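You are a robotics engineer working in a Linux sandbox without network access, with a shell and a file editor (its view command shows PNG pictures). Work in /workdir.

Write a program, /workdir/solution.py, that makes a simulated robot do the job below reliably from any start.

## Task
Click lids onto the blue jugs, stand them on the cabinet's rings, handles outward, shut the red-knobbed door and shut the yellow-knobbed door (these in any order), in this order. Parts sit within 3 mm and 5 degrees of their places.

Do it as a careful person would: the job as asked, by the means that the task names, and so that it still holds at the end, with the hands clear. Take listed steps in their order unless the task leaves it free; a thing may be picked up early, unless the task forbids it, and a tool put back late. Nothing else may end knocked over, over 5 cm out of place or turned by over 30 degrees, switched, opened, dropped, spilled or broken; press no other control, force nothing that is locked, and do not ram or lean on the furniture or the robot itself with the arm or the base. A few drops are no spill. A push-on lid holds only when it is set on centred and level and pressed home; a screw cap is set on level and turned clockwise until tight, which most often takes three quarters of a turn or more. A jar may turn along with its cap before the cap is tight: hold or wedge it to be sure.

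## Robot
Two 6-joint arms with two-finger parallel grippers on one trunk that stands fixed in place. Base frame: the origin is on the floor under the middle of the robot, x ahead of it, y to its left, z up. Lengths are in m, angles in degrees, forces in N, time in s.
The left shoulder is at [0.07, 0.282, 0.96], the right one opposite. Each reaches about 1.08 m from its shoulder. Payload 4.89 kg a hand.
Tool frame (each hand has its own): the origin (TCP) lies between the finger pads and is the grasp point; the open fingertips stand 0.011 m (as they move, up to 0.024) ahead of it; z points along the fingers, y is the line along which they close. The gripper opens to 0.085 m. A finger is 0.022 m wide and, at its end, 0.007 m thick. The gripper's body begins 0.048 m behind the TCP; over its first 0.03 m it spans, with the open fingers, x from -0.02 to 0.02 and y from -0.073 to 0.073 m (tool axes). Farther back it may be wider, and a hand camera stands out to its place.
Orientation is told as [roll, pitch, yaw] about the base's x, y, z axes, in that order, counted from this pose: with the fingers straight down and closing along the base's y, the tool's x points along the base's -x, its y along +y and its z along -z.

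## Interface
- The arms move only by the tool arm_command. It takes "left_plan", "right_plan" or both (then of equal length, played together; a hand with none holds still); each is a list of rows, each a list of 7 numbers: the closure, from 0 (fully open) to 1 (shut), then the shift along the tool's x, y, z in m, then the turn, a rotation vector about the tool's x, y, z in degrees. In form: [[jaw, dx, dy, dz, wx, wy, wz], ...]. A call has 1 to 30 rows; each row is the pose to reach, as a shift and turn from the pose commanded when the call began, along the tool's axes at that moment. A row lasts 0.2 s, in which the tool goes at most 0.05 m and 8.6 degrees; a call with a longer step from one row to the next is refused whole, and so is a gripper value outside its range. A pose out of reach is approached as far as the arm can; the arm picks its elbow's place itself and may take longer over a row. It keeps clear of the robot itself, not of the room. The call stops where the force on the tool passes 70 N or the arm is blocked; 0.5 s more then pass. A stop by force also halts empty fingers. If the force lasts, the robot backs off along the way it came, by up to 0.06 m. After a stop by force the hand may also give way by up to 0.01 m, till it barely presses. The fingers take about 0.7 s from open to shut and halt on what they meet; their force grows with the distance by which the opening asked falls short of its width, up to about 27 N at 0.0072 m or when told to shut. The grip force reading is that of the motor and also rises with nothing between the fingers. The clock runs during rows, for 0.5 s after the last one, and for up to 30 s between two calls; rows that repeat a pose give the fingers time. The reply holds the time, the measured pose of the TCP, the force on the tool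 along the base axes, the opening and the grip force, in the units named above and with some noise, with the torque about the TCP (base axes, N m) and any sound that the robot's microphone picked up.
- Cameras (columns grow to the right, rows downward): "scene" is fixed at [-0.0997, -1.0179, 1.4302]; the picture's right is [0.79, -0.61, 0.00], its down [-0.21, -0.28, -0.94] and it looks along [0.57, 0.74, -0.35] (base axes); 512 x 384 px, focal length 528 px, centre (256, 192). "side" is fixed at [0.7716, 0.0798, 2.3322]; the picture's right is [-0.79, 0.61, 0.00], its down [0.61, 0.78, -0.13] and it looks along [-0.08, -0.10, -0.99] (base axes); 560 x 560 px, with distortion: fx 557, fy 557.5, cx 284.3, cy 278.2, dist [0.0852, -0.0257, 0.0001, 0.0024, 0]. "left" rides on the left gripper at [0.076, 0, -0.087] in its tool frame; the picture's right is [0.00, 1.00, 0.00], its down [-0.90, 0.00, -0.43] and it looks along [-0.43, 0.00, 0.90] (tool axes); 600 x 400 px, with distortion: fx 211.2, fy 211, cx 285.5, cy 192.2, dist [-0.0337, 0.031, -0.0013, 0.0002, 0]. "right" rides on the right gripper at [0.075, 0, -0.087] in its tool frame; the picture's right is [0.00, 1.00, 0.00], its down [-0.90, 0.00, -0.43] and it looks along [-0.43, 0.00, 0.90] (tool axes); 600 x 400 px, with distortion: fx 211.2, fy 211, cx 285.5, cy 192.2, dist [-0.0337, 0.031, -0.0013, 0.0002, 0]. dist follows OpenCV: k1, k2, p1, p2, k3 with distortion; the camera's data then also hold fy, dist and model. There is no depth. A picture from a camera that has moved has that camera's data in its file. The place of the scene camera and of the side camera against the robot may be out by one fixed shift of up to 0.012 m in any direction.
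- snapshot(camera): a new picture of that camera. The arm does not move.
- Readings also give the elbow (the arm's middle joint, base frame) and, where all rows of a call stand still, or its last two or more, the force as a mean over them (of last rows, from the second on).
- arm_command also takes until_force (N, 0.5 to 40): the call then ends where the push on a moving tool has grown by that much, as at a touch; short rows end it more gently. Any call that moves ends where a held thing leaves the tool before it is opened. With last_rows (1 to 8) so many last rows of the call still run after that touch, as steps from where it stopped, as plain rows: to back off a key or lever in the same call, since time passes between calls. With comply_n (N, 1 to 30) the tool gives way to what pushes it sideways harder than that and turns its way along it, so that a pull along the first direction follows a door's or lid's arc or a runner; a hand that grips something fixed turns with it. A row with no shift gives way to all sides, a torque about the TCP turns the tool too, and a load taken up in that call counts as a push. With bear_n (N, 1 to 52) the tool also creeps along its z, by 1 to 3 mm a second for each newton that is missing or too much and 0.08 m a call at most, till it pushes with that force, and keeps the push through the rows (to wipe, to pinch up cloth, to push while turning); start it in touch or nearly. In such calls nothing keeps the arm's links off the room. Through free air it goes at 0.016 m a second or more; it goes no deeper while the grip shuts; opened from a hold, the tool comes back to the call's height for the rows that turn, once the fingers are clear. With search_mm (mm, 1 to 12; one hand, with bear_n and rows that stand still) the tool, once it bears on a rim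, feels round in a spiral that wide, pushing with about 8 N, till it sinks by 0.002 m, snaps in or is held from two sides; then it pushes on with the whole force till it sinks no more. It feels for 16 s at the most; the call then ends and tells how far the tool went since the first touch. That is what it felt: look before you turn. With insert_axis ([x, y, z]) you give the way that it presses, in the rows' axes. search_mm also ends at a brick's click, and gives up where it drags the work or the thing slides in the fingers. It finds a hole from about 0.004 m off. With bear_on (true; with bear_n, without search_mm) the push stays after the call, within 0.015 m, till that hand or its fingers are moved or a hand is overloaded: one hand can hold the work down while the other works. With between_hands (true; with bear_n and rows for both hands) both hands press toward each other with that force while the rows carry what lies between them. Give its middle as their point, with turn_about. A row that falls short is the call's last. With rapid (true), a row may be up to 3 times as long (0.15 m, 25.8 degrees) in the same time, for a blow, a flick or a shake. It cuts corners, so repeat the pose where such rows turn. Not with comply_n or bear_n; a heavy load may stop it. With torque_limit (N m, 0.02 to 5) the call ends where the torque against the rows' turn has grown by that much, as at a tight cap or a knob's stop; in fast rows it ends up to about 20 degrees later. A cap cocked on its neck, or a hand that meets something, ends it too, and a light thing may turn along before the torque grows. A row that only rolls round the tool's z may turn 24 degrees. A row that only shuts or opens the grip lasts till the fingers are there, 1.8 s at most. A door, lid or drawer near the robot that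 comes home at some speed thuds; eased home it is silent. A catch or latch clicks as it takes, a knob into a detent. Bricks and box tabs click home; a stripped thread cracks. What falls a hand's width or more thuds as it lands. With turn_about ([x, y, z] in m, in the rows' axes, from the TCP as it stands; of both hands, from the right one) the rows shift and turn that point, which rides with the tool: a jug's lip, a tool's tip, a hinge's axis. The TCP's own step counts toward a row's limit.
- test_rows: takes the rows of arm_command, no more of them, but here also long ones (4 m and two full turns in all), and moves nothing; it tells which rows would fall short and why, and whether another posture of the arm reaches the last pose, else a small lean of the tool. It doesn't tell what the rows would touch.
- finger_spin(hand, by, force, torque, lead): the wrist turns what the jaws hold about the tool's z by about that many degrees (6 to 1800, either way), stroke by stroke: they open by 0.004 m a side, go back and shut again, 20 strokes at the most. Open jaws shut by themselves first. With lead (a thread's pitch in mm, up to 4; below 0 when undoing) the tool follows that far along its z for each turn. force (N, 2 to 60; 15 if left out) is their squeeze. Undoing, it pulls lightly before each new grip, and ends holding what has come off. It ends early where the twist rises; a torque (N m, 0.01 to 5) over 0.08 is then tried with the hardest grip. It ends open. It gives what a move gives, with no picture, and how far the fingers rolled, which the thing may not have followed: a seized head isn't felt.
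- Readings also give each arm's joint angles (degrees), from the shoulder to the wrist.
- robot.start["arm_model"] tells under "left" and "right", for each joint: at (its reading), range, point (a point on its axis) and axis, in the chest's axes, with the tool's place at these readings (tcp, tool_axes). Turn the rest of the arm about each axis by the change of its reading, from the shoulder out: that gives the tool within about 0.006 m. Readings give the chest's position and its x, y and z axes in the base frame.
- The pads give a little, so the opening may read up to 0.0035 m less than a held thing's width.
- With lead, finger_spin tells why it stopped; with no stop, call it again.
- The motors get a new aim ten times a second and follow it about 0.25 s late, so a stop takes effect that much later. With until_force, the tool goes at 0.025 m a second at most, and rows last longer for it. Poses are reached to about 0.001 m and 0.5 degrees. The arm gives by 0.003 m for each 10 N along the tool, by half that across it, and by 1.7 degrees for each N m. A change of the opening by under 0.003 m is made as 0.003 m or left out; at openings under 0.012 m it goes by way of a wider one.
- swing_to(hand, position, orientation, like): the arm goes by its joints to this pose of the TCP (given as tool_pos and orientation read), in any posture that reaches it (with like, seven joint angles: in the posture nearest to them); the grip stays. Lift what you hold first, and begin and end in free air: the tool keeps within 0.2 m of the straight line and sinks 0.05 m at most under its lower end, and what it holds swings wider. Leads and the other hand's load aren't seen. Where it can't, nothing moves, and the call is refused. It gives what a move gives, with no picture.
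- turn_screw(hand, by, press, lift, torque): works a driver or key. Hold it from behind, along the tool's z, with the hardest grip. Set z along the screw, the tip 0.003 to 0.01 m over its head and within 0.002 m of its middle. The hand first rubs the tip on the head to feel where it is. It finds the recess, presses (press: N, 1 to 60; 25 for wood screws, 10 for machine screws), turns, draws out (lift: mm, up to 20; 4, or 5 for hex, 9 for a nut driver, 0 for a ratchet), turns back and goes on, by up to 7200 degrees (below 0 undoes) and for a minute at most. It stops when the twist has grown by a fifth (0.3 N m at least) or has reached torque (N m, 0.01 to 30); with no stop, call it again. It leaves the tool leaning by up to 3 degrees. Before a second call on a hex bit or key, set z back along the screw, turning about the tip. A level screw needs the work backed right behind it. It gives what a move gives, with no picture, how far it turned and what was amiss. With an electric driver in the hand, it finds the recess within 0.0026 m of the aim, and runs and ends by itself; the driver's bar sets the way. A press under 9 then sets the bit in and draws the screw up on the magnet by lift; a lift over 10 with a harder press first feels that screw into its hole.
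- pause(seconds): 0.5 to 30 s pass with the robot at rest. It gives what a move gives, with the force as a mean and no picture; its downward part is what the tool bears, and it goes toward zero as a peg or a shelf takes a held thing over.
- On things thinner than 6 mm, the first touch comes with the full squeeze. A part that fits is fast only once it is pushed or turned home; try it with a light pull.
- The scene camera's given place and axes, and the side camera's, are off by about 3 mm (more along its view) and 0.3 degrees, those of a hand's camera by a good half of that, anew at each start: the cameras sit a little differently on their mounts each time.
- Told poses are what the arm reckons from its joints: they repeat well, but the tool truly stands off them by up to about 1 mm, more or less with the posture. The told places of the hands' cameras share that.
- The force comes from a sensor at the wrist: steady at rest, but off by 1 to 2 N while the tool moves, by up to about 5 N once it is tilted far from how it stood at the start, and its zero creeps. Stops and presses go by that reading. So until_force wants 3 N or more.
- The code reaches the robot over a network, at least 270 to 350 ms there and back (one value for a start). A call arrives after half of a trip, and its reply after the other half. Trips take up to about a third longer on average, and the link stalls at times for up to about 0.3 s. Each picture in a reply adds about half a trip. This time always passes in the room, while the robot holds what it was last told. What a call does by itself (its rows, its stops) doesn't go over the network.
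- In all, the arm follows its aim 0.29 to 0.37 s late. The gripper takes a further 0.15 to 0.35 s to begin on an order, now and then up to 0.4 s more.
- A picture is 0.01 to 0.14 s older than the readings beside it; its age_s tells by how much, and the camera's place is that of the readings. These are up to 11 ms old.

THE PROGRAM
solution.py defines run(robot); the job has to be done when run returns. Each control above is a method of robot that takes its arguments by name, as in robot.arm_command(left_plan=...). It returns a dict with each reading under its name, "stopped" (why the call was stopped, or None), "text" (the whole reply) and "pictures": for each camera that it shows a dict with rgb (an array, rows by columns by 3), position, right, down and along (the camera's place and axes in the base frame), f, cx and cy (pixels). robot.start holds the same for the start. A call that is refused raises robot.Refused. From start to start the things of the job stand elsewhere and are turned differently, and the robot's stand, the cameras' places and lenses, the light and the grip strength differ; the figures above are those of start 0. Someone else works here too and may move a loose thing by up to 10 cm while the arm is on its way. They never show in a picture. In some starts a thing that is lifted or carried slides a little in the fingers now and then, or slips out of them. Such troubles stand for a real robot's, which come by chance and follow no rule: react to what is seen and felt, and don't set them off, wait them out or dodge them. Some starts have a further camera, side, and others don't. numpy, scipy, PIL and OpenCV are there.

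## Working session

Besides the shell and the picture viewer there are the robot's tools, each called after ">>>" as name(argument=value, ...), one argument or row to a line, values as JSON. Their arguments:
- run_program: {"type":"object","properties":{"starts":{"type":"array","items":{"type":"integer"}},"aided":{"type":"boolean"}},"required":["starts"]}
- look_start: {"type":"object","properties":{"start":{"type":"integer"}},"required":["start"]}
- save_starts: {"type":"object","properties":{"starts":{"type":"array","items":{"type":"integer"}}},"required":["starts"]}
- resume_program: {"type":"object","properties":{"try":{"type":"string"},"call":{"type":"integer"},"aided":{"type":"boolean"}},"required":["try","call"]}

Start 0 reads:
time: 0.0
left_tool_pos: [0.5442, 0.3221, 1.1426]
left_orientation: [0.0, 0.0, 0.0]
left_ft_force: [0.0, 0.0, 0.0]
left_ft_torque: [0.0, 0.0, 0.0]
left_gripper_width: 0.0852
left_grip_force: 0.0
left_joint angles: [-4.3, -2.2, 0.0, 92.2, 90.0, 90.0, -4.3]
left_elbow: [0.044, 0.412, 1.3852]
right_tool_pos: [0.5412, -0.1474, 1.1235]
right_orientation: [-0.1, 0.1, 0.0]
right_ft_force: [0.0, 0.0, 0.0]
right_ft_torque: [0.0, 0.0, 0.0]
right_gripper_width: 0.0852
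right_grip_force: 0.0
right_joint angles: [15.5, 6.1, 0.0, 86.4, 92.4, 90.0, 15.6]
right_elbow: [0.1021, -0.4011, 1.383]
chest position: [0.0001, 0.0003, 0.96]
chest axes: [[1.0, 0.0002, 0.0], [-0.0002, 1.0, 0.0], [0.0, 0.0, 1.0]]
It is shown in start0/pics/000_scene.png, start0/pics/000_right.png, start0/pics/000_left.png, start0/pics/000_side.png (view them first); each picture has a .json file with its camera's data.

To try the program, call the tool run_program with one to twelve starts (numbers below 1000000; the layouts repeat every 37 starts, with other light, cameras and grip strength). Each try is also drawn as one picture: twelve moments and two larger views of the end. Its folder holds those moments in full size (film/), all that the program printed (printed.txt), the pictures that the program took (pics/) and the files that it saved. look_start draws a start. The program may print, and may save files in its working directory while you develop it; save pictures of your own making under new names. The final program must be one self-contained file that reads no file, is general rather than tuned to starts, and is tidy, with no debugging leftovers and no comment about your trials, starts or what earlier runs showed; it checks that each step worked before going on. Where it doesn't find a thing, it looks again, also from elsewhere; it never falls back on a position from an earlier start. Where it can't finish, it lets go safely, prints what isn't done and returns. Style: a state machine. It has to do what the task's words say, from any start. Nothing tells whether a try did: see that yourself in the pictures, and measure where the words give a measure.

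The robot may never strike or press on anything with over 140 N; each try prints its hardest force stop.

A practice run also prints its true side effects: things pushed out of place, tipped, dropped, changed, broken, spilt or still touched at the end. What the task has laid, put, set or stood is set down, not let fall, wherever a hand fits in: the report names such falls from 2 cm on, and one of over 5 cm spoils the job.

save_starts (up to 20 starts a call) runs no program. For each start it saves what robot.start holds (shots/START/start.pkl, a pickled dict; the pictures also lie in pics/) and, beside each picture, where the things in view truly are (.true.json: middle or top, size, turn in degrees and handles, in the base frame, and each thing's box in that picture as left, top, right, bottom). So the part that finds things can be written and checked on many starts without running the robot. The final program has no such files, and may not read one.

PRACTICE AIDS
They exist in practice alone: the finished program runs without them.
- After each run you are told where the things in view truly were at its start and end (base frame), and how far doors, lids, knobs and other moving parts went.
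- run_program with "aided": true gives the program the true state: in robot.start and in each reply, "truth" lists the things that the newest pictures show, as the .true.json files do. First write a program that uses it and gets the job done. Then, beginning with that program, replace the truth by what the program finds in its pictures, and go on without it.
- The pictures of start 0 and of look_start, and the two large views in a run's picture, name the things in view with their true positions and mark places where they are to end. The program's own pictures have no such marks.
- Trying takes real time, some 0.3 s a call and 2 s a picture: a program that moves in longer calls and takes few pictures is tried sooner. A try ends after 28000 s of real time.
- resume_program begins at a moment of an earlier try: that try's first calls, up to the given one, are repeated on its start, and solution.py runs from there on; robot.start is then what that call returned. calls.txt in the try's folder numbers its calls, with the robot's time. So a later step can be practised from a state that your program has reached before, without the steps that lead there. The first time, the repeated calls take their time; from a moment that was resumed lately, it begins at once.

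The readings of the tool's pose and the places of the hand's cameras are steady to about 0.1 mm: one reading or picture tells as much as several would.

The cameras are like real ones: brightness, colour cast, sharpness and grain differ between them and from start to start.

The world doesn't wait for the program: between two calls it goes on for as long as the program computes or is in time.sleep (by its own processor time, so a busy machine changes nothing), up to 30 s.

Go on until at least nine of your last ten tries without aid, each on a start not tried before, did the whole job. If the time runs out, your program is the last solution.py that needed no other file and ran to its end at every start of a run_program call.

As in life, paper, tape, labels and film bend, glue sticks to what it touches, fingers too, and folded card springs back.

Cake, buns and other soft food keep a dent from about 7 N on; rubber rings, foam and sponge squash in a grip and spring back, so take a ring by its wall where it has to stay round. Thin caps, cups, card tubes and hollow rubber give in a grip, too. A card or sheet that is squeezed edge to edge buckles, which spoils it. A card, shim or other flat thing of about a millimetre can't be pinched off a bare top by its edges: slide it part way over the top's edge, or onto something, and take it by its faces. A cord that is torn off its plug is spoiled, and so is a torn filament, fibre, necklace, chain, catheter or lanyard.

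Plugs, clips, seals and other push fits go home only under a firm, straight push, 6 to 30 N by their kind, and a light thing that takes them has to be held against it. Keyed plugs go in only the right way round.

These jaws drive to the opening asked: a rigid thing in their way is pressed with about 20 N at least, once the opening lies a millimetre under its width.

```bash
cd /workdir; ls -laR . | head -60; nproc; free -g; python3 -c "import sys, numpy, scipy, cv2; print(sys.version, numpy.__version__, scipy.__version__, cv2.__version__)"; for f in start0/pics/*.json; do echo $f; cat $f; echo; done
```

```text
.:
total 16
drwxr-xr-x  4 agent agent 4096 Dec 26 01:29 .
drwxr-xr-x 22 root  root  4096 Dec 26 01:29 ..
drwxr-xr-x  2 agent agent 4096 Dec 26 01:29 pics
drwxr-xr-x  3 agent agent 4096 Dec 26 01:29 start0

./pics:
total 8
drwxr-xr-x 2 agent agent 4096 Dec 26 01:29 .
drwxr-xr-x 4 agent agent 4096 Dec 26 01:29 ..

./start0:
total 12
drwxr-xr-x 3 agent agent 4096 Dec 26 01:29 .
drwxr-xr-x 4 agent agent 4096 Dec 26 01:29 ..
drwxr-xr-x 2 agent agent 4096 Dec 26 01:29 pics

./start0/pics:
total 1252
drwxr-xr-x 2 agent agent   4096 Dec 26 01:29 .
drwxr-xr-x 3 agent agent   4096 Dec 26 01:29 ..
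-rw-r--r-- 1 agent agent    274 Jan  1  1970 000_left.json
-rw-r--r-- 1 agent agent 292518 Jan  1  1970 000_left.png
-rw-r--r-- 1 agent agent    271 Jan  1  1970 000_right.json
-rw-r--r-- 1 agent agent 329320 Jan  1  1970 000_right.png
-rw-r--r-- 1 agent agent    197 Jan  1  1970 000_scene.json
-rw-r--r-- 1 agent agent 243692 Jan  1  1970 000_scene.png
-rw-r--r-- 1 agent agent    276 Jan  1  1970 000_side.json
-rw-r--r-- 1 agent agent 383767 Jan  1  1970 000_side.png
2
               total        used        free      shared  buff/cache   available
Mem:               3           0           3           0           0           3
Swap:              0           0           0
3.13.15 (main, Aug  5 2026, 12:25:43) [GCC 15.3.0] 2.3.5 1.16.1 4.12.0
start0/pics/000_left.json
{"position": [0.4671, 0.322, 1.2295], "right": [-0.0011, 1.0, -0.0008], "down": [0.9023, 0.0012, 0.4311], "along": [0.4311, -0.0002, -0.9023], "f": 211.2, "cx": 285.5, "cy": 192.2, "fy": 211.0, "dist": [-0.0337, 0.031, -0.0013, 0.0002, 0], "model": "radial", "age_s": 0.042}
start0/pics/000_right.json
{"position": [0.4663, -0.147, 1.212], "right": [-0.0, 1.0, -0.0019], "down": [0.9026, 0.0009, 0.4306], "along": [0.4306, -0.0016, -0.9026], "f": 211.2, "cx": 285.5, "cy": 192.2, "fy": 211.0, "dist": [-0.0337, 0.031, -0.0013, 0.0002, 0], "model": "radial", "age_s": 0.034}
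start0/pics/000_scene.json
{"position": [-0.0997, -1.0179, 1.4302], "right": [0.7932, -0.6089, 0.0], "down": [-0.2142, -0.279, -0.9361], "along": [0.57, 0.7425, -0.3517], "f": 527.5, "cx": 256.0, "cy": 192.0, "age_s": 0.095}
start0/pics/000_side.json
{"position": [0.7716, 0.0798, 2.3322], "right": [-0.7911, 0.6117, 0.0], "down": [0.6066, 0.7844, -0.1294], "along": [-0.0792, -0.1024, -0.9916], "f": 557.0, "cx": 284.3, "cy": 278.2, "fy": 557.5, "dist": [0.0852, -0.0257, 0.0001, 0.0024, 0], "model": "radial", "age_s": 0.091}
```

View /workdir/start0/pics/000_scene.png

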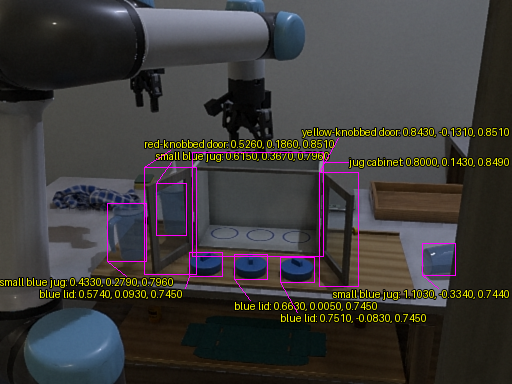

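View /workdir/start0/pics/000_right.png

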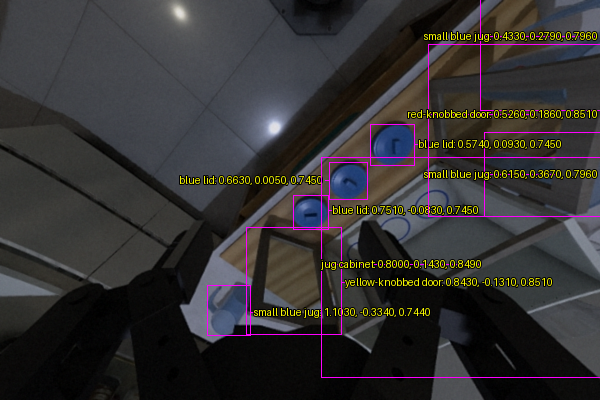

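View /workdir/start0/pics/000_left.png

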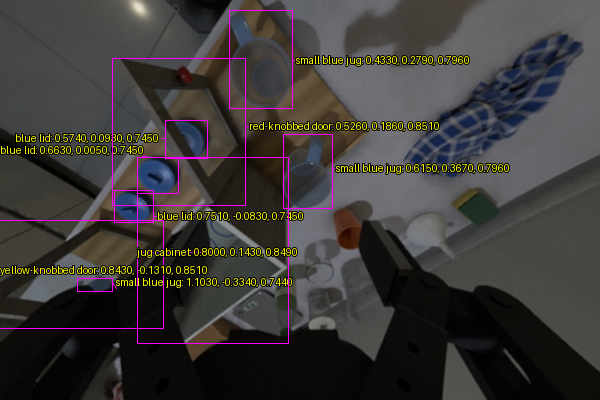

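View /workdir/start0/pics/000_side.png

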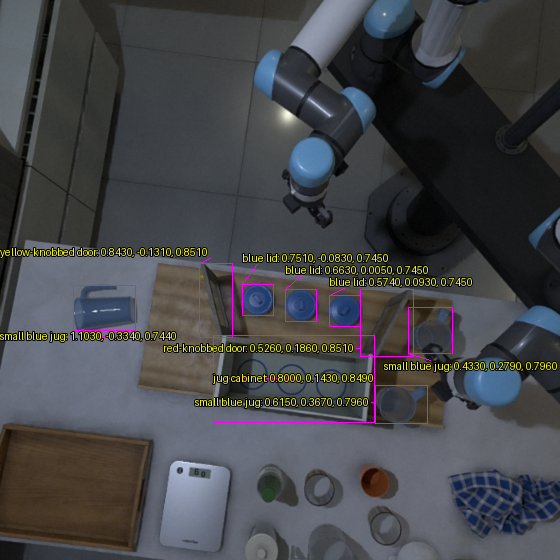

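>>> save_starts(
  starts=[0,1,2,3,4,5,6,7,8,9,10,11,12,13,14,15,16,17,18,19],
)

```text
shots/0: start.pkl, pics/000_scene.true.json, pics/000_right.true.json, pics/000_left.true.json, pics/000_side.true.json
shots/1: start.pkl, pics/000_scene.true.json, pics/000_right.true.json, pics/000_left.true.json, pics/000_side.true.json
shots/2: start.pkl, pics/000_scene.true.json, pics/000_right.true.json, pics/000_left.true.json, pics/000_side.true.json
shots/3: start.pkl, pics/000_scene.true.json, pics/000_right.true.json, pics/000_left.true.json, pics/000_side.true.json
shots/4: start.pkl, pics/000_scene.true.json, pics/000_right.true.json, pics/000_left.true.json, pics/000_side.true.json
shots/5: start.pkl, pics/000_scene.true.json, pics/000_right.true.json, pics/000_left.true.json, pics/000_side.true.json
shots/6: start.pkl, pics/000_scene.true.json, pics/000_right.true.json, pics/000_left.true.json, pics/000_side.true.json
shots/7: start.pkl, pics/000_scene.true.json, pics/000_right.true.json, pics/000_left.true.json, pics/000_side.true.json
shots/8: start.pkl, pics/000_scene.true.json, pics/000_right.true.json, pics/000_left.true.json, pics/000_side.true.json
shots/9: start.pkl, pics/000_scene.true.json, pics/000_right.true.json, pics/000_left.true.json, pics/000_side.true.json
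shots/10: start.pkl, pics/000_scene.true.json, pics/000_right.true.json, pics/000_left.true.json, pics/000_side.true.json
shots/11: start.pkl, pics/000_scene.true.json, pics/000_right.true.json, pics/000_left.true.json, pics/000_side.true.json
shots/12: start.pkl, pics/000_scene.true.json, pics/000_right.true.json, pics/000_left.true.json, pics/000_side.true.json
shots/13: start.pkl, pics/000_scene.true.json, pics/000_right.true.json, pics/000_left.true.json, pics/000_side.true.json
shots/14: start.pkl, pics/000_scene.true.json, pics/000_right.true.json, pics/000_left.true.json, pics/000_side.true.json
shots/15: start.pkl, pics/000_scene.true.json, pics/000_right.true.json, pics/000_left.true.json, pics/000_side.true.json
shots/16: start.pkl, pics/000_scene.true.json, pics/000_right.true.json, pics/000_left.true.json, pics/000_side.true.json
shots/17: start.pkl, pics/000_scene.true.json, pics/000_right.true.json, pics/000_left.true.json, pics/000_side.true.json
shots/18: start.pkl, pics/000_scene.true.json, pics/000_right.true.json, pics/000_left.true.json, pics/000_side.true.json
shots/19: start.pkl, pics/000_scene.true.json, pics/000_right.true.json, pics/000_left.true.json, pics/000_side.true.json
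```

```bash
cd /workdir; ls -R shots/0; for f in shots/0/pics/*.true.json; do echo $f; cat $f; echo; done; python3 -c "
import pickle
s=pickle.load(open('shots/0/start.pkl','rb'))
for k,v in s.items():
    if k=='pictures':
        for c,p in v.items():
            print(c,{kk:(vv if kk!='rgb' else vv.shape) for kk,vv in p.items()})
    else: print(k,':',v)
"
```

```text
shots/0:
pics
start.pkl

shots/0/pics:
000_left.json
000_left.png
000_left.true.json
000_right.json
000_right.png
000_right.true.json
000_scene.json
000_scene.png
000_scene.true.json
000_side.json
000_side.png
000_side.true.json
shots/0/pics/000_left.true.json
{"time_s": 0.0, "things": [{"name": "small blue jug", "centre": [0.615, 0.367, 0.796], "size": [0.09, 0.135, 0.147], "yaw": -101.0, "tilt": 0, "foot_top_z": [0.722, 0.869], "handles": [[0.554, 0.379, 0.815]], "box": [283, 134, 332, 208]}, {"name": "small blue jug", "centre": [0.433, 0.279, 0.796], "size": [0.09, 0.135, 0.147], "yaw": -65.0, "tilt": 0, "foot_top_z": [0.722, 0.869], "handles": [[0.376, 0.253, 0.815]], "box": [229, 10, 292, 108]}, {"name": "small blue jug", "centre": [1.103, -0.334, 0.744], "size": [0.09, 0.135, 0.147], "yaw": 49.0, "tilt": 86, "foot_top_z": [0.67, 0.818], "handles": [[1.091, -0.393, 0.72]], "box": [77, 278, 112, 291]}, {"name": "blue lid", "centre": [0.574, 0.093, 0.745], "size": [0.089, 0.089, 0.046], "yaw": -75.0, "tilt": 0, "foot_top_z": [0.722, 0.768], "handles": [[0.574, 0.093, 0.76]], "box": [165, 120, 207, 158]}, {"name": "blue lid", "centre": [0.663, 0.005, 0.745], "size": [0.089, 0.089, 0.046], "yaw": -35.0, "tilt": 0, "foot_top_z": [0.722, 0.768], "handles": [[0.663, 0.005, 0.76]], "box": [137, 157, 178, 193]}, {"name": "blue lid", "centre": [0.751, -0.083, 0.745], "size": [0.089, 0.089, 0.046], "yaw": 5.0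, "tilt": 0, "foot_top_z": [0.722, 0.768], "handles": [[0.751, -0.083, 0.76]], "box": [114, 190, 153, 222]}, {"name": "red-knobbed door", "centre": [0.526, 0.186, 0.851], "handles": [[0.449, 0.176, 0.872]], "moves": "turns", "axis": [0.0, 0.0, -1.0], "pivot": [0.614, 0.216, 0.722], "now": 112.0, "shut_open": [0.0, 120.0], "box": [112, 58, 245, 205]}, {"name": "yellow-knobbed door", "centre": [0.843, -0.131, 0.851], "handles": [[0.833, -0.208, 0.872]], "moves": "turns", "axis": [0.0, 0.0, 1.0], "pivot": [0.874, -0.043, 0.722], "now": 112.0, "shut_open": [0.0, 120.0], "box": [-51, 220, 163, 328]}, {"name": "jug cabinet", "centre": [0.8, 0.143, 0.849], "size": [0.365, 0.157, 0.255], "yaw": -45.0, "tilt": 0, "foot_top_z": [0.722, 0.977], "box": [137, 157, 288, 343]}]}
shots/0/pics/000_right.true.json
{"time_s": 0.0, "things": [{"name": "small blue jug", "centre": [0.615, 0.367, 0.796], "size": [0.09, 0.135, 0.147], "yaw": -101.0, "tilt": 0, "foot_top_z": [0.722, 0.869], "handles": [[0.554, 0.379, 0.815]], "box": [484, 132, 628, 216]}, {"name": "small blue jug", "centre": [0.433, 0.279, 0.796], "size": [0.09, 0.135, 0.147], "yaw": -65.0, "tilt": 0, "foot_top_z": [0.722, 0.869], "handles": [[0.376, 0.253, 0.815]], "box": [480, -32, 708, 110]}, {"name": "small blue jug", "centre": [1.103, -0.334, 0.744], "size": [0.09, 0.135, 0.147], "yaw": 49.0, "tilt": 86, "foot_top_z": [0.67, 0.818], "handles": [[1.091, -0.393, 0.72]], "box": [207, 285, 250, 335]}, {"name": "blue lid", "centre": [0.574, 0.093, 0.745], "size": [0.089, 0.089, 0.046], "yaw": -75.0, "tilt": 0, "foot_top_z": [0.722, 0.768], "handles": [[0.574, 0.093, 0.76]], "box": [370, 124, 414, 165]}, {"name": "blue lid", "centre": [0.663, 0.005, 0.745], "size": [0.089, 0.089, 0.046], "yaw": -35.0, "tilt": 0, "foot_top_z": [0.722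, 0.768], "handles": [[0.663, 0.005, 0.76]], "box": [329, 162, 367, 199]}, {"name": "blue lid", "centre": [0.751, -0.083, 0.745], "size": [0.089, 0.089, 0.046], "yaw": 5.0, "tilt": 0, "foot_top_z": [0.722, 0.768], "handles": [[0.751, -0.083, 0.76]], "box": [293, 195, 328, 229]}, {"name": "red-knobbed door", "centre": [0.526, 0.186, 0.851], "handles": [[0.449, 0.176, 0.872]], "moves": "turns", "axis": [0.0, 0.0, -1.0], "pivot": [0.614, 0.216, 0.722], "now": 112.0, "shut_open": [0.0, 120.0], "box": [428, 44, 642, 216]}, {"name": "yellow-knobbed door", "centre": [0.843, -0.131, 0.851], "handles": [[0.833, -0.208, 0.872]], "moves": "turns", "axis": [0.0, 0.0, 1.0], "pivot": [0.874, -0.043, 0.722], "now": 112.0, "shut_open": [0.0, 120.0], "box": [246, 227, 341, 334]}, {"name": "jug cabinet", "centre": [0.8, 0.143, 0.849], "size": [0.365, 0.157, 0.255], "yaw": -45.0, "tilt": 0, "foot_top_z": [0.722, 0.977], "box": [321, 157, 640, 377]}]}
shots/0/pics/000_scene.true.json
{"time_s": 0.0, "things": [{"name": "small blue jug", "centre": [0.615, 0.367, 0.796], "size": [0.09, 0.135, 0.147], "yaw": -101.0, "tilt": 0, "foot_top_z": [0.722, 0.869], "handles": [[0.554, 0.379, 0.815]], "box": [156, 183, 186, 235]}, {"name": "small blue jug", "centre": [0.433, 0.279, 0.796], "size": [0.09, 0.135, 0.147], "yaw": -65.0, "tilt": 0, "foot_top_z": [0.722, 0.869], "handles": [[0.376, 0.253, 0.815]], "box": [107, 203, 146, 261]}, {"name": "small blue jug", "centre": [1.103, -0.334, 0.744], "size": [0.09, 0.135, 0.147], "yaw": 49.0, "tilt": 86, "foot_top_z": [0.67, 0.818], "handles": [[1.091, -0.393, 0.72]], "box": [422, 243, 455, 275]}, {"name": "blue lid", "centre": [0.574, 0.093, 0.745], "size": [0.089, 0.089, 0.046], "yaw": -75.0, "tilt": 0, "foot_top_z": [0.722, 0.768], "handles": [[0.574, 0.093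, 0.76]], "box": [189, 252, 222, 276]}, {"name": "blue lid", "centre": [0.663, 0.005, 0.745], "size": [0.089, 0.089, 0.046], "yaw": -35.0, "tilt": 0, "foot_top_z": [0.722, 0.768], "handles": [[0.663, 0.005, 0.76]], "box": [234, 254, 267, 279]}, {"name": "blue lid", "centre": [0.751, -0.083, 0.745], "size": [0.089, 0.089, 0.046], "yaw": 5.0, "tilt": 0, "foot_top_z": [0.722, 0.768], "handles": [[0.751, -0.083, 0.76]], "box": [280, 257, 314, 282]}, {"name": "red-knobbed door", "centre": [0.526, 0.186, 0.851], "handles": [[0.449, 0.176, 0.872]], "moves": "turns", "axis": [0.0, 0.0, -1.0], "pivot": [0.614, 0.216, 0.722], "now": 112.0, "shut_open": [0.0, 120.0], "box": [144, 167, 196, 274]}, {"name": "yellow-knobbed door", "centre": [0.843, -0.131, 0.851], "handles": [[0.833, -0.208, 0.872]], "moves": "turns", "axis": [0.0, 0.0, 1.0], "pivot": [0.874, -0.043, 0.722], "now": 112.0, "shut_open": [0.0, 120.0], "box": [319, 172, 358, 286]}, {"name": "jug cabinet", "centre": [0.8, 0.143, 0.849], "size": [0.365, 0.157, 0.255], "yaw": -45.0, "tilt": 0, "foot_top_z": [0.722, 0.977], "box": [192, 152, 323, 256]}]}
shots/0/pics/000_side.true.json
{"time_s": 0.0, "things": [{"name": "small blue jug", "centre": [0.615, 0.367, 0.796], "size": [0.09, 0.135, 0.147], "yaw": -101.0, "tilt": 0, "foot_top_z": [0.722, 0.869], "handles": [[0.554, 0.379, 0.815]], "box": [375, 385, 427, 423]}, {"name": "small blue jug", "centre": [0.433, 0.279, 0.796], "size": [0.09, 0.135, 0.147], "yaw": -65.0, "tilt": 0, "foot_top_z": [0.722, 0.869], "handles": [[0.376, 0.253, 0.815]], "box": [408, 307, 452, 353]}, {"name": "small blue jug", "centre": [1.103, -0.334, 0.744], "size": [0.09, 0.135, 0.147], "yaw": 49.0, "tilt": 86, "foot_top_z": [0.67, 0.818], "handles": [[1.091, -0.393, 0.72]], "box": [73, 285, 135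, 330]}, {"name": "blue lid", "centre": [0.574, 0.093, 0.745], "size": [0.089, 0.089, 0.046], "yaw": -75.0, "tilt": 0, "foot_top_z": [0.722, 0.768], "handles": [[0.574, 0.093, 0.76]], "box": [329, 295, 360, 326]}, {"name": "blue lid", "centre": [0.663, 0.005, 0.745], "size": [0.089, 0.089, 0.046], "yaw": -35.0, "tilt": 0, "foot_top_z": [0.722, 0.768], "handles": [[0.663, 0.005, 0.76]], "box": [285, 289, 316, 321]}, {"name": "blue lid", "centre": [0.751, -0.083, 0.745], "size": [0.089, 0.089, 0.046], "yaw": 5.0, "tilt": 0, "foot_top_z": [0.722, 0.768], "handles": [[0.751, -0.083, 0.76]], "box": [242, 284, 273, 315]}, {"name": "red-knobbed door", "centre": [0.526, 0.186, 0.851], "handles": [[0.449, 0.176, 0.872]], "moves": "turns", "axis": [0.0, 0.0, -1.0], "pivot": [0.614, 0.216, 0.722], "now": 112.0, "shut_open": [0.0, 120.0], "box": [360, 289, 413, 356]}, {"name": "yellow-knobbed door", "centre": [0.843, -0.131, 0.851], "handles": [[0.833, -0.208, 0.872]], "moves": "turns", "axis": [0.0, 0.0, 1.0], "pivot": [0.874, -0.043, 0.722], "now": 112.0, "shut_open": [0.0, 120.0], "box": [199, 263, 232, 337]}, {"name": "jug cabinet", "centre": [0.8, 0.143, 0.849], "size": [0.365, 0.157, 0.255], "yaw": -45.0, "tilt": 0, "foot_top_z": [0.722, 0.977], "box": [213, 335, 374, 422]}]}
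stopped : None
text : time: 0.0
left_tool_pos: [0.5442, 0.3221, 1.1426]
left_orientation: [0.0, 0.0, 0.0]
left_ft_force: [0.0, 0.0, 0.0]
left_ft_torque: [0.0, 0.0, 0.0]
left_gripper_width: 0.0852
left_grip_force: 0.0
left_joint angles: [-4.3, -2.2, 0.0, 92.2, 90.0, 90.0, -4.3]
left_elbow: [0.044, 0.412, 1.3852]
right_tool_pos: [0.5412, -0.1474, 1.1235]
right_orientation: [-0.1, 0.1, 0.0]
right_ft_force: [0.0, 0.0, 0.0]
right_ft_torque: [0.0, 0.0, 0.0]
right_gripper_width: 0.0852
right_grip_force: 0.0
right_joint angles: [15.5, 6.1, 0.0, 86.4, 92.4, 90.0, 15.6]
right_elbow: [0.1021, -0.4011, 1.383]
chest position: [0.0001, 0.0003, 0.96]
chest axes: [[1.0, 0.0002, 0.0], [-0.0002, 1.0, 0.0], [0.0, 0.0, 1.0]]
time : 0.0
left_tool_pos : [0.5442, 0.3221, 1.1426]
left_orientation : [0.0, 0.0, 0.0]
left_ft_force : [0.0, 0.0, 0.0]
left_ft_torque : [0.0, 0.0, 0.0]
left_gripper_width : 0.0852
left_grip_force : 0.0
left_joint angles : [-4.3, -2.2, 0.0, 92.2, 90.0, 90.0, -4.3]
left_elbow : [0.044, 0.412, 1.3852]
right_tool_pos : [0.5412, -0.1474, 1.1235]
right_orientation : [-0.1, 0.1, 0.0]
right_ft_force : [0.0, 0.0, 0.0]
right_ft_torque : [0.0, 0.0, 0.0]
right_gripper_width : 0.0852
right_grip_force : 0.0
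right_joint angles : [15.5, 6.1, 0.0, 86.4, 92.4, 90.0, 15.6]
right_elbow : [0.1021, -0.4011, 1.383]
chest position : [0.0001, 0.0003, 0.96]
chest axes : [[1.0, 0.0002, 0.0], [-0.0002, 1.0, 0.0], [0.0, 0.0, 1.0]]
scene {'position': array([-0.0997, -1.0179,  1.4302]), 'right': array([ 0.7932, -0.6089,  0.    ]), 'down': array([-0.2142, -0.279 , -0.9361]), 'along': array([ 0.57  ,  0.7425, -0.3517]), 'f': 527.5, 'cx': 256.0, 'cy': 192.0, 'age_s': 0.095, 'rgb': (384, 512, 3)}
right {'position': array([ 0.4663, -0.147 ,  1.212 ]), 'right': array([-0.    ,  1.    , -0.0019]), 'down': array([9.026e-01, 9.000e-04, 4.306e-01]), 'along': array([ 0.4306, -0.0016, -0.9026]), 'f': 211.2, 'cx': 285.5, 'cy': 192.2, 'fy': 211.0, 'dist': array([-0.0337,  0.031 , -0.0013,  0.0002,  0.    ]), 'model': 'radial', 'age_s': 0.034, 'rgb': (400, 600, 3)}
left {'position': array([0.4671, 0.322 , 1.2295]), 'right': array([-1.1e-03,  1.0e+00, -8.0e-04]), 'down': array([0.9023, 0.0012, 0.4311]), 'along': array([ 4.311e-01, -2.000e-04, -9.023e-01]), 'f': 211.2, 'cx': 285.5, 'cy': 192.2, 'fy': 211.0, 'dist': array([-0.0337,  0.031 , -0.0013,  0.0002,  0.    ]), 'model': 'radial', 'age_s': 0.042, 'rgb': (400, 600, 3)}
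side {'position': array([0.7716, 0.0798, 2.3322]), 'right': array([-0.7911,  0.6117,  0.    ]), 'down': array([ 0.6066,  0.7844, -0.1294]), 'along': array([-0.0792, -0.1024, -0.9916]), 'f': 557.0, 'cx': 284.3, 'cy': 278.2, 'fy': 557.5, 'dist': array([ 0.0852, -0.0257,  0.0001,  0.0024,  0.    ]), 'model': 'radial', 'age_s': 0.091, 'rgb': (560, 560, 3)}
arm_model : {'left': {'at': [-4.3, -2.22, 0.0, 92.22, 89.98, 89.99, -4.28], 'range': [[-170.0, 170.0], [-95.0, 112.0], [0.0, 0.0], [2.0, 164.0], [-66.0, 273.0], [-170.0, 170.0], [-175.0, 175.0]], 'point': [[0.06, 0.42, 0.0], [0.0703, 0.2824, 0.0], [0.0703, 0.2824, 0.0], [0.0441, 0.4118, 0.4247], [0.435, 0.4412, 0.4247], [0.4445, 0.3145, 0.4247], [0.5442, 0.322, 0.3246]], 'axis': [[0.0, 0.0, -1.0], [-0.0749, 0.9972, 0.0], [0.0, 0.0, 0.0], [-0.0749, 0.9972, 0.0], [0.0749, -0.9972, 0.0], [0.9972, 0.0749, -0.0004], [0.0003, 0.0002, 1.0]], 'slides': [False, False, False, False, False, False, False], 'tcp': [0.5441, 0.322, 0.1826], 'tool_axes': [[-1.0, -0.0003, 0.0003], [-0.0003, 1.0, -0.0002], [-0.0003, -0.0002, -1.0]]}, 'right': {'at': [15.54, 6.11, 0.0, 86.35, 92.4, 90.04, 15.59], 'range': [[-170.0, 170.0], [-95.0, 112.0], [0.0, 0.0], [2.0, 164.0], [-66.0, 273.0], [-170.0, 170.0], [-175.0, 175.0]], 'point': [[0.06, -0.42, 0.0], [0.023, -0.287, 0.0], [0.023, -0.287, 0.0], [0.1017, -0.4011, 0.4226], [0.479, -0.2962, 0.4057], [0.445, -0.1738, 0.4057], [0.5413, -0.1471, 0.3056]], 'axis': [[0.0, 0.0, 1.0], [-0.268, 0.9634, 0.0], [0.0, 0.0, 0.0], [-0.268, 0.9634, 0.0], [0.268, -0.9634, 0.0], [-0.9634, -0.268, 0.0012], [-0.0009, -0.0011, -1.0]], 'slides': [False, False, False, False, False, False, False], 'tcp': [0.5411, -0.1473, 0.1636], 'tool_axes': [[-1.0, 0.0008, 0.0009], [0.0008, 1.0, -0.0011], [-0.0009, -0.0011, -1.0]]}}
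```

>>> save_starts(
  starts=[20,21,22,23,24,25,26,27,28,29,30,31,32,33,34,35,36,37,38,39],
)

```text
shots/20: start.pkl, pics/000_scene.true.json, pics/000_right.true.json, pics/000_left.true.json, pics/000_side.true.json
shots/21: start.pkl, pics/000_scene.true.json, pics/000_right.true.json, pics/000_left.true.json, pics/000_side.true.json
shots/22: start.pkl, pics/000_scene.true.json, pics/000_right.true.json, pics/000_left.true.json, pics/000_side.true.json
shots/23: start.pkl, pics/000_scene.true.json, pics/000_right.true.json, pics/000_left.true.json, pics/000_side.true.json
shots/24: start.pkl, pics/000_scene.true.json, pics/000_right.true.json, pics/000_left.true.json, pics/000_side.true.json
shots/25: start.pkl, pics/000_scene.true.json, pics/000_right.true.json, pics/000_left.true.json, pics/000_side.true.json
shots/26: start.pkl, pics/000_scene.true.json, pics/000_right.true.json, pics/000_left.true.json, pics/000_side.true.json
shots/27: start.pkl, pics/000_scene.true.json, pics/000_right.true.json, pics/000_left.true.json, pics/000_side.true.json
shots/28: start.pkl, pics/000_scene.true.json, pics/000_right.true.json, pics/000_left.true.json, pics/000_side.true.json
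shots/29: start.pkl, pics/000_scene.true.json, pics/000_right.true.json, pics/000_left.true.json, pics/000_side.true.json
shots/30: start.pkl, pics/000_scene.true.json, pics/000_right.true.json, pics/000_left.true.json, pics/000_side.true.json
shots/31: start.pkl, pics/000_scene.true.json, pics/000_right.true.json, pics/000_left.true.json, pics/000_side.true.json
shots/32: start.pkl, pics/000_scene.true.json, pics/000_right.true.json, pics/000_left.true.json, pics/000_side.true.json
shots/33: start.pkl, pics/000_scene.true.json, pics/000_right.true.json, pics/000_left.true.json, pics/000_side.true.json
shots/34: start.pkl, pics/000_scene.true.json, pics/000_right.true.json, pics/000_left.true.json, pics/000_side.true.json
shots/35: start.pkl, pics/000_scene.true.json, pics/000_right.true.json, pics/000_left.true.json, pics/000_side.true.json
shots/36: start.pkl, pics/000_scene.true.json, pics/000_right.true.json, pics/000_left.true.json, pics/000_side.true.json
shots/37: start.pkl, pics/000_scene.true.json, pics/000_right.true.json, pics/000_left.true.json, pics/000_side.true.json
shots/38: start.pkl, pics/000_scene.true.json, pics/000_right.true.json, pics/000_left.true.json, pics/000_side.true.json
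shots/39: start.pkl, pics/000_scene.true.json, pics/000_right.true.json, pics/000_left.true.json, pics/000_side.true.json
```

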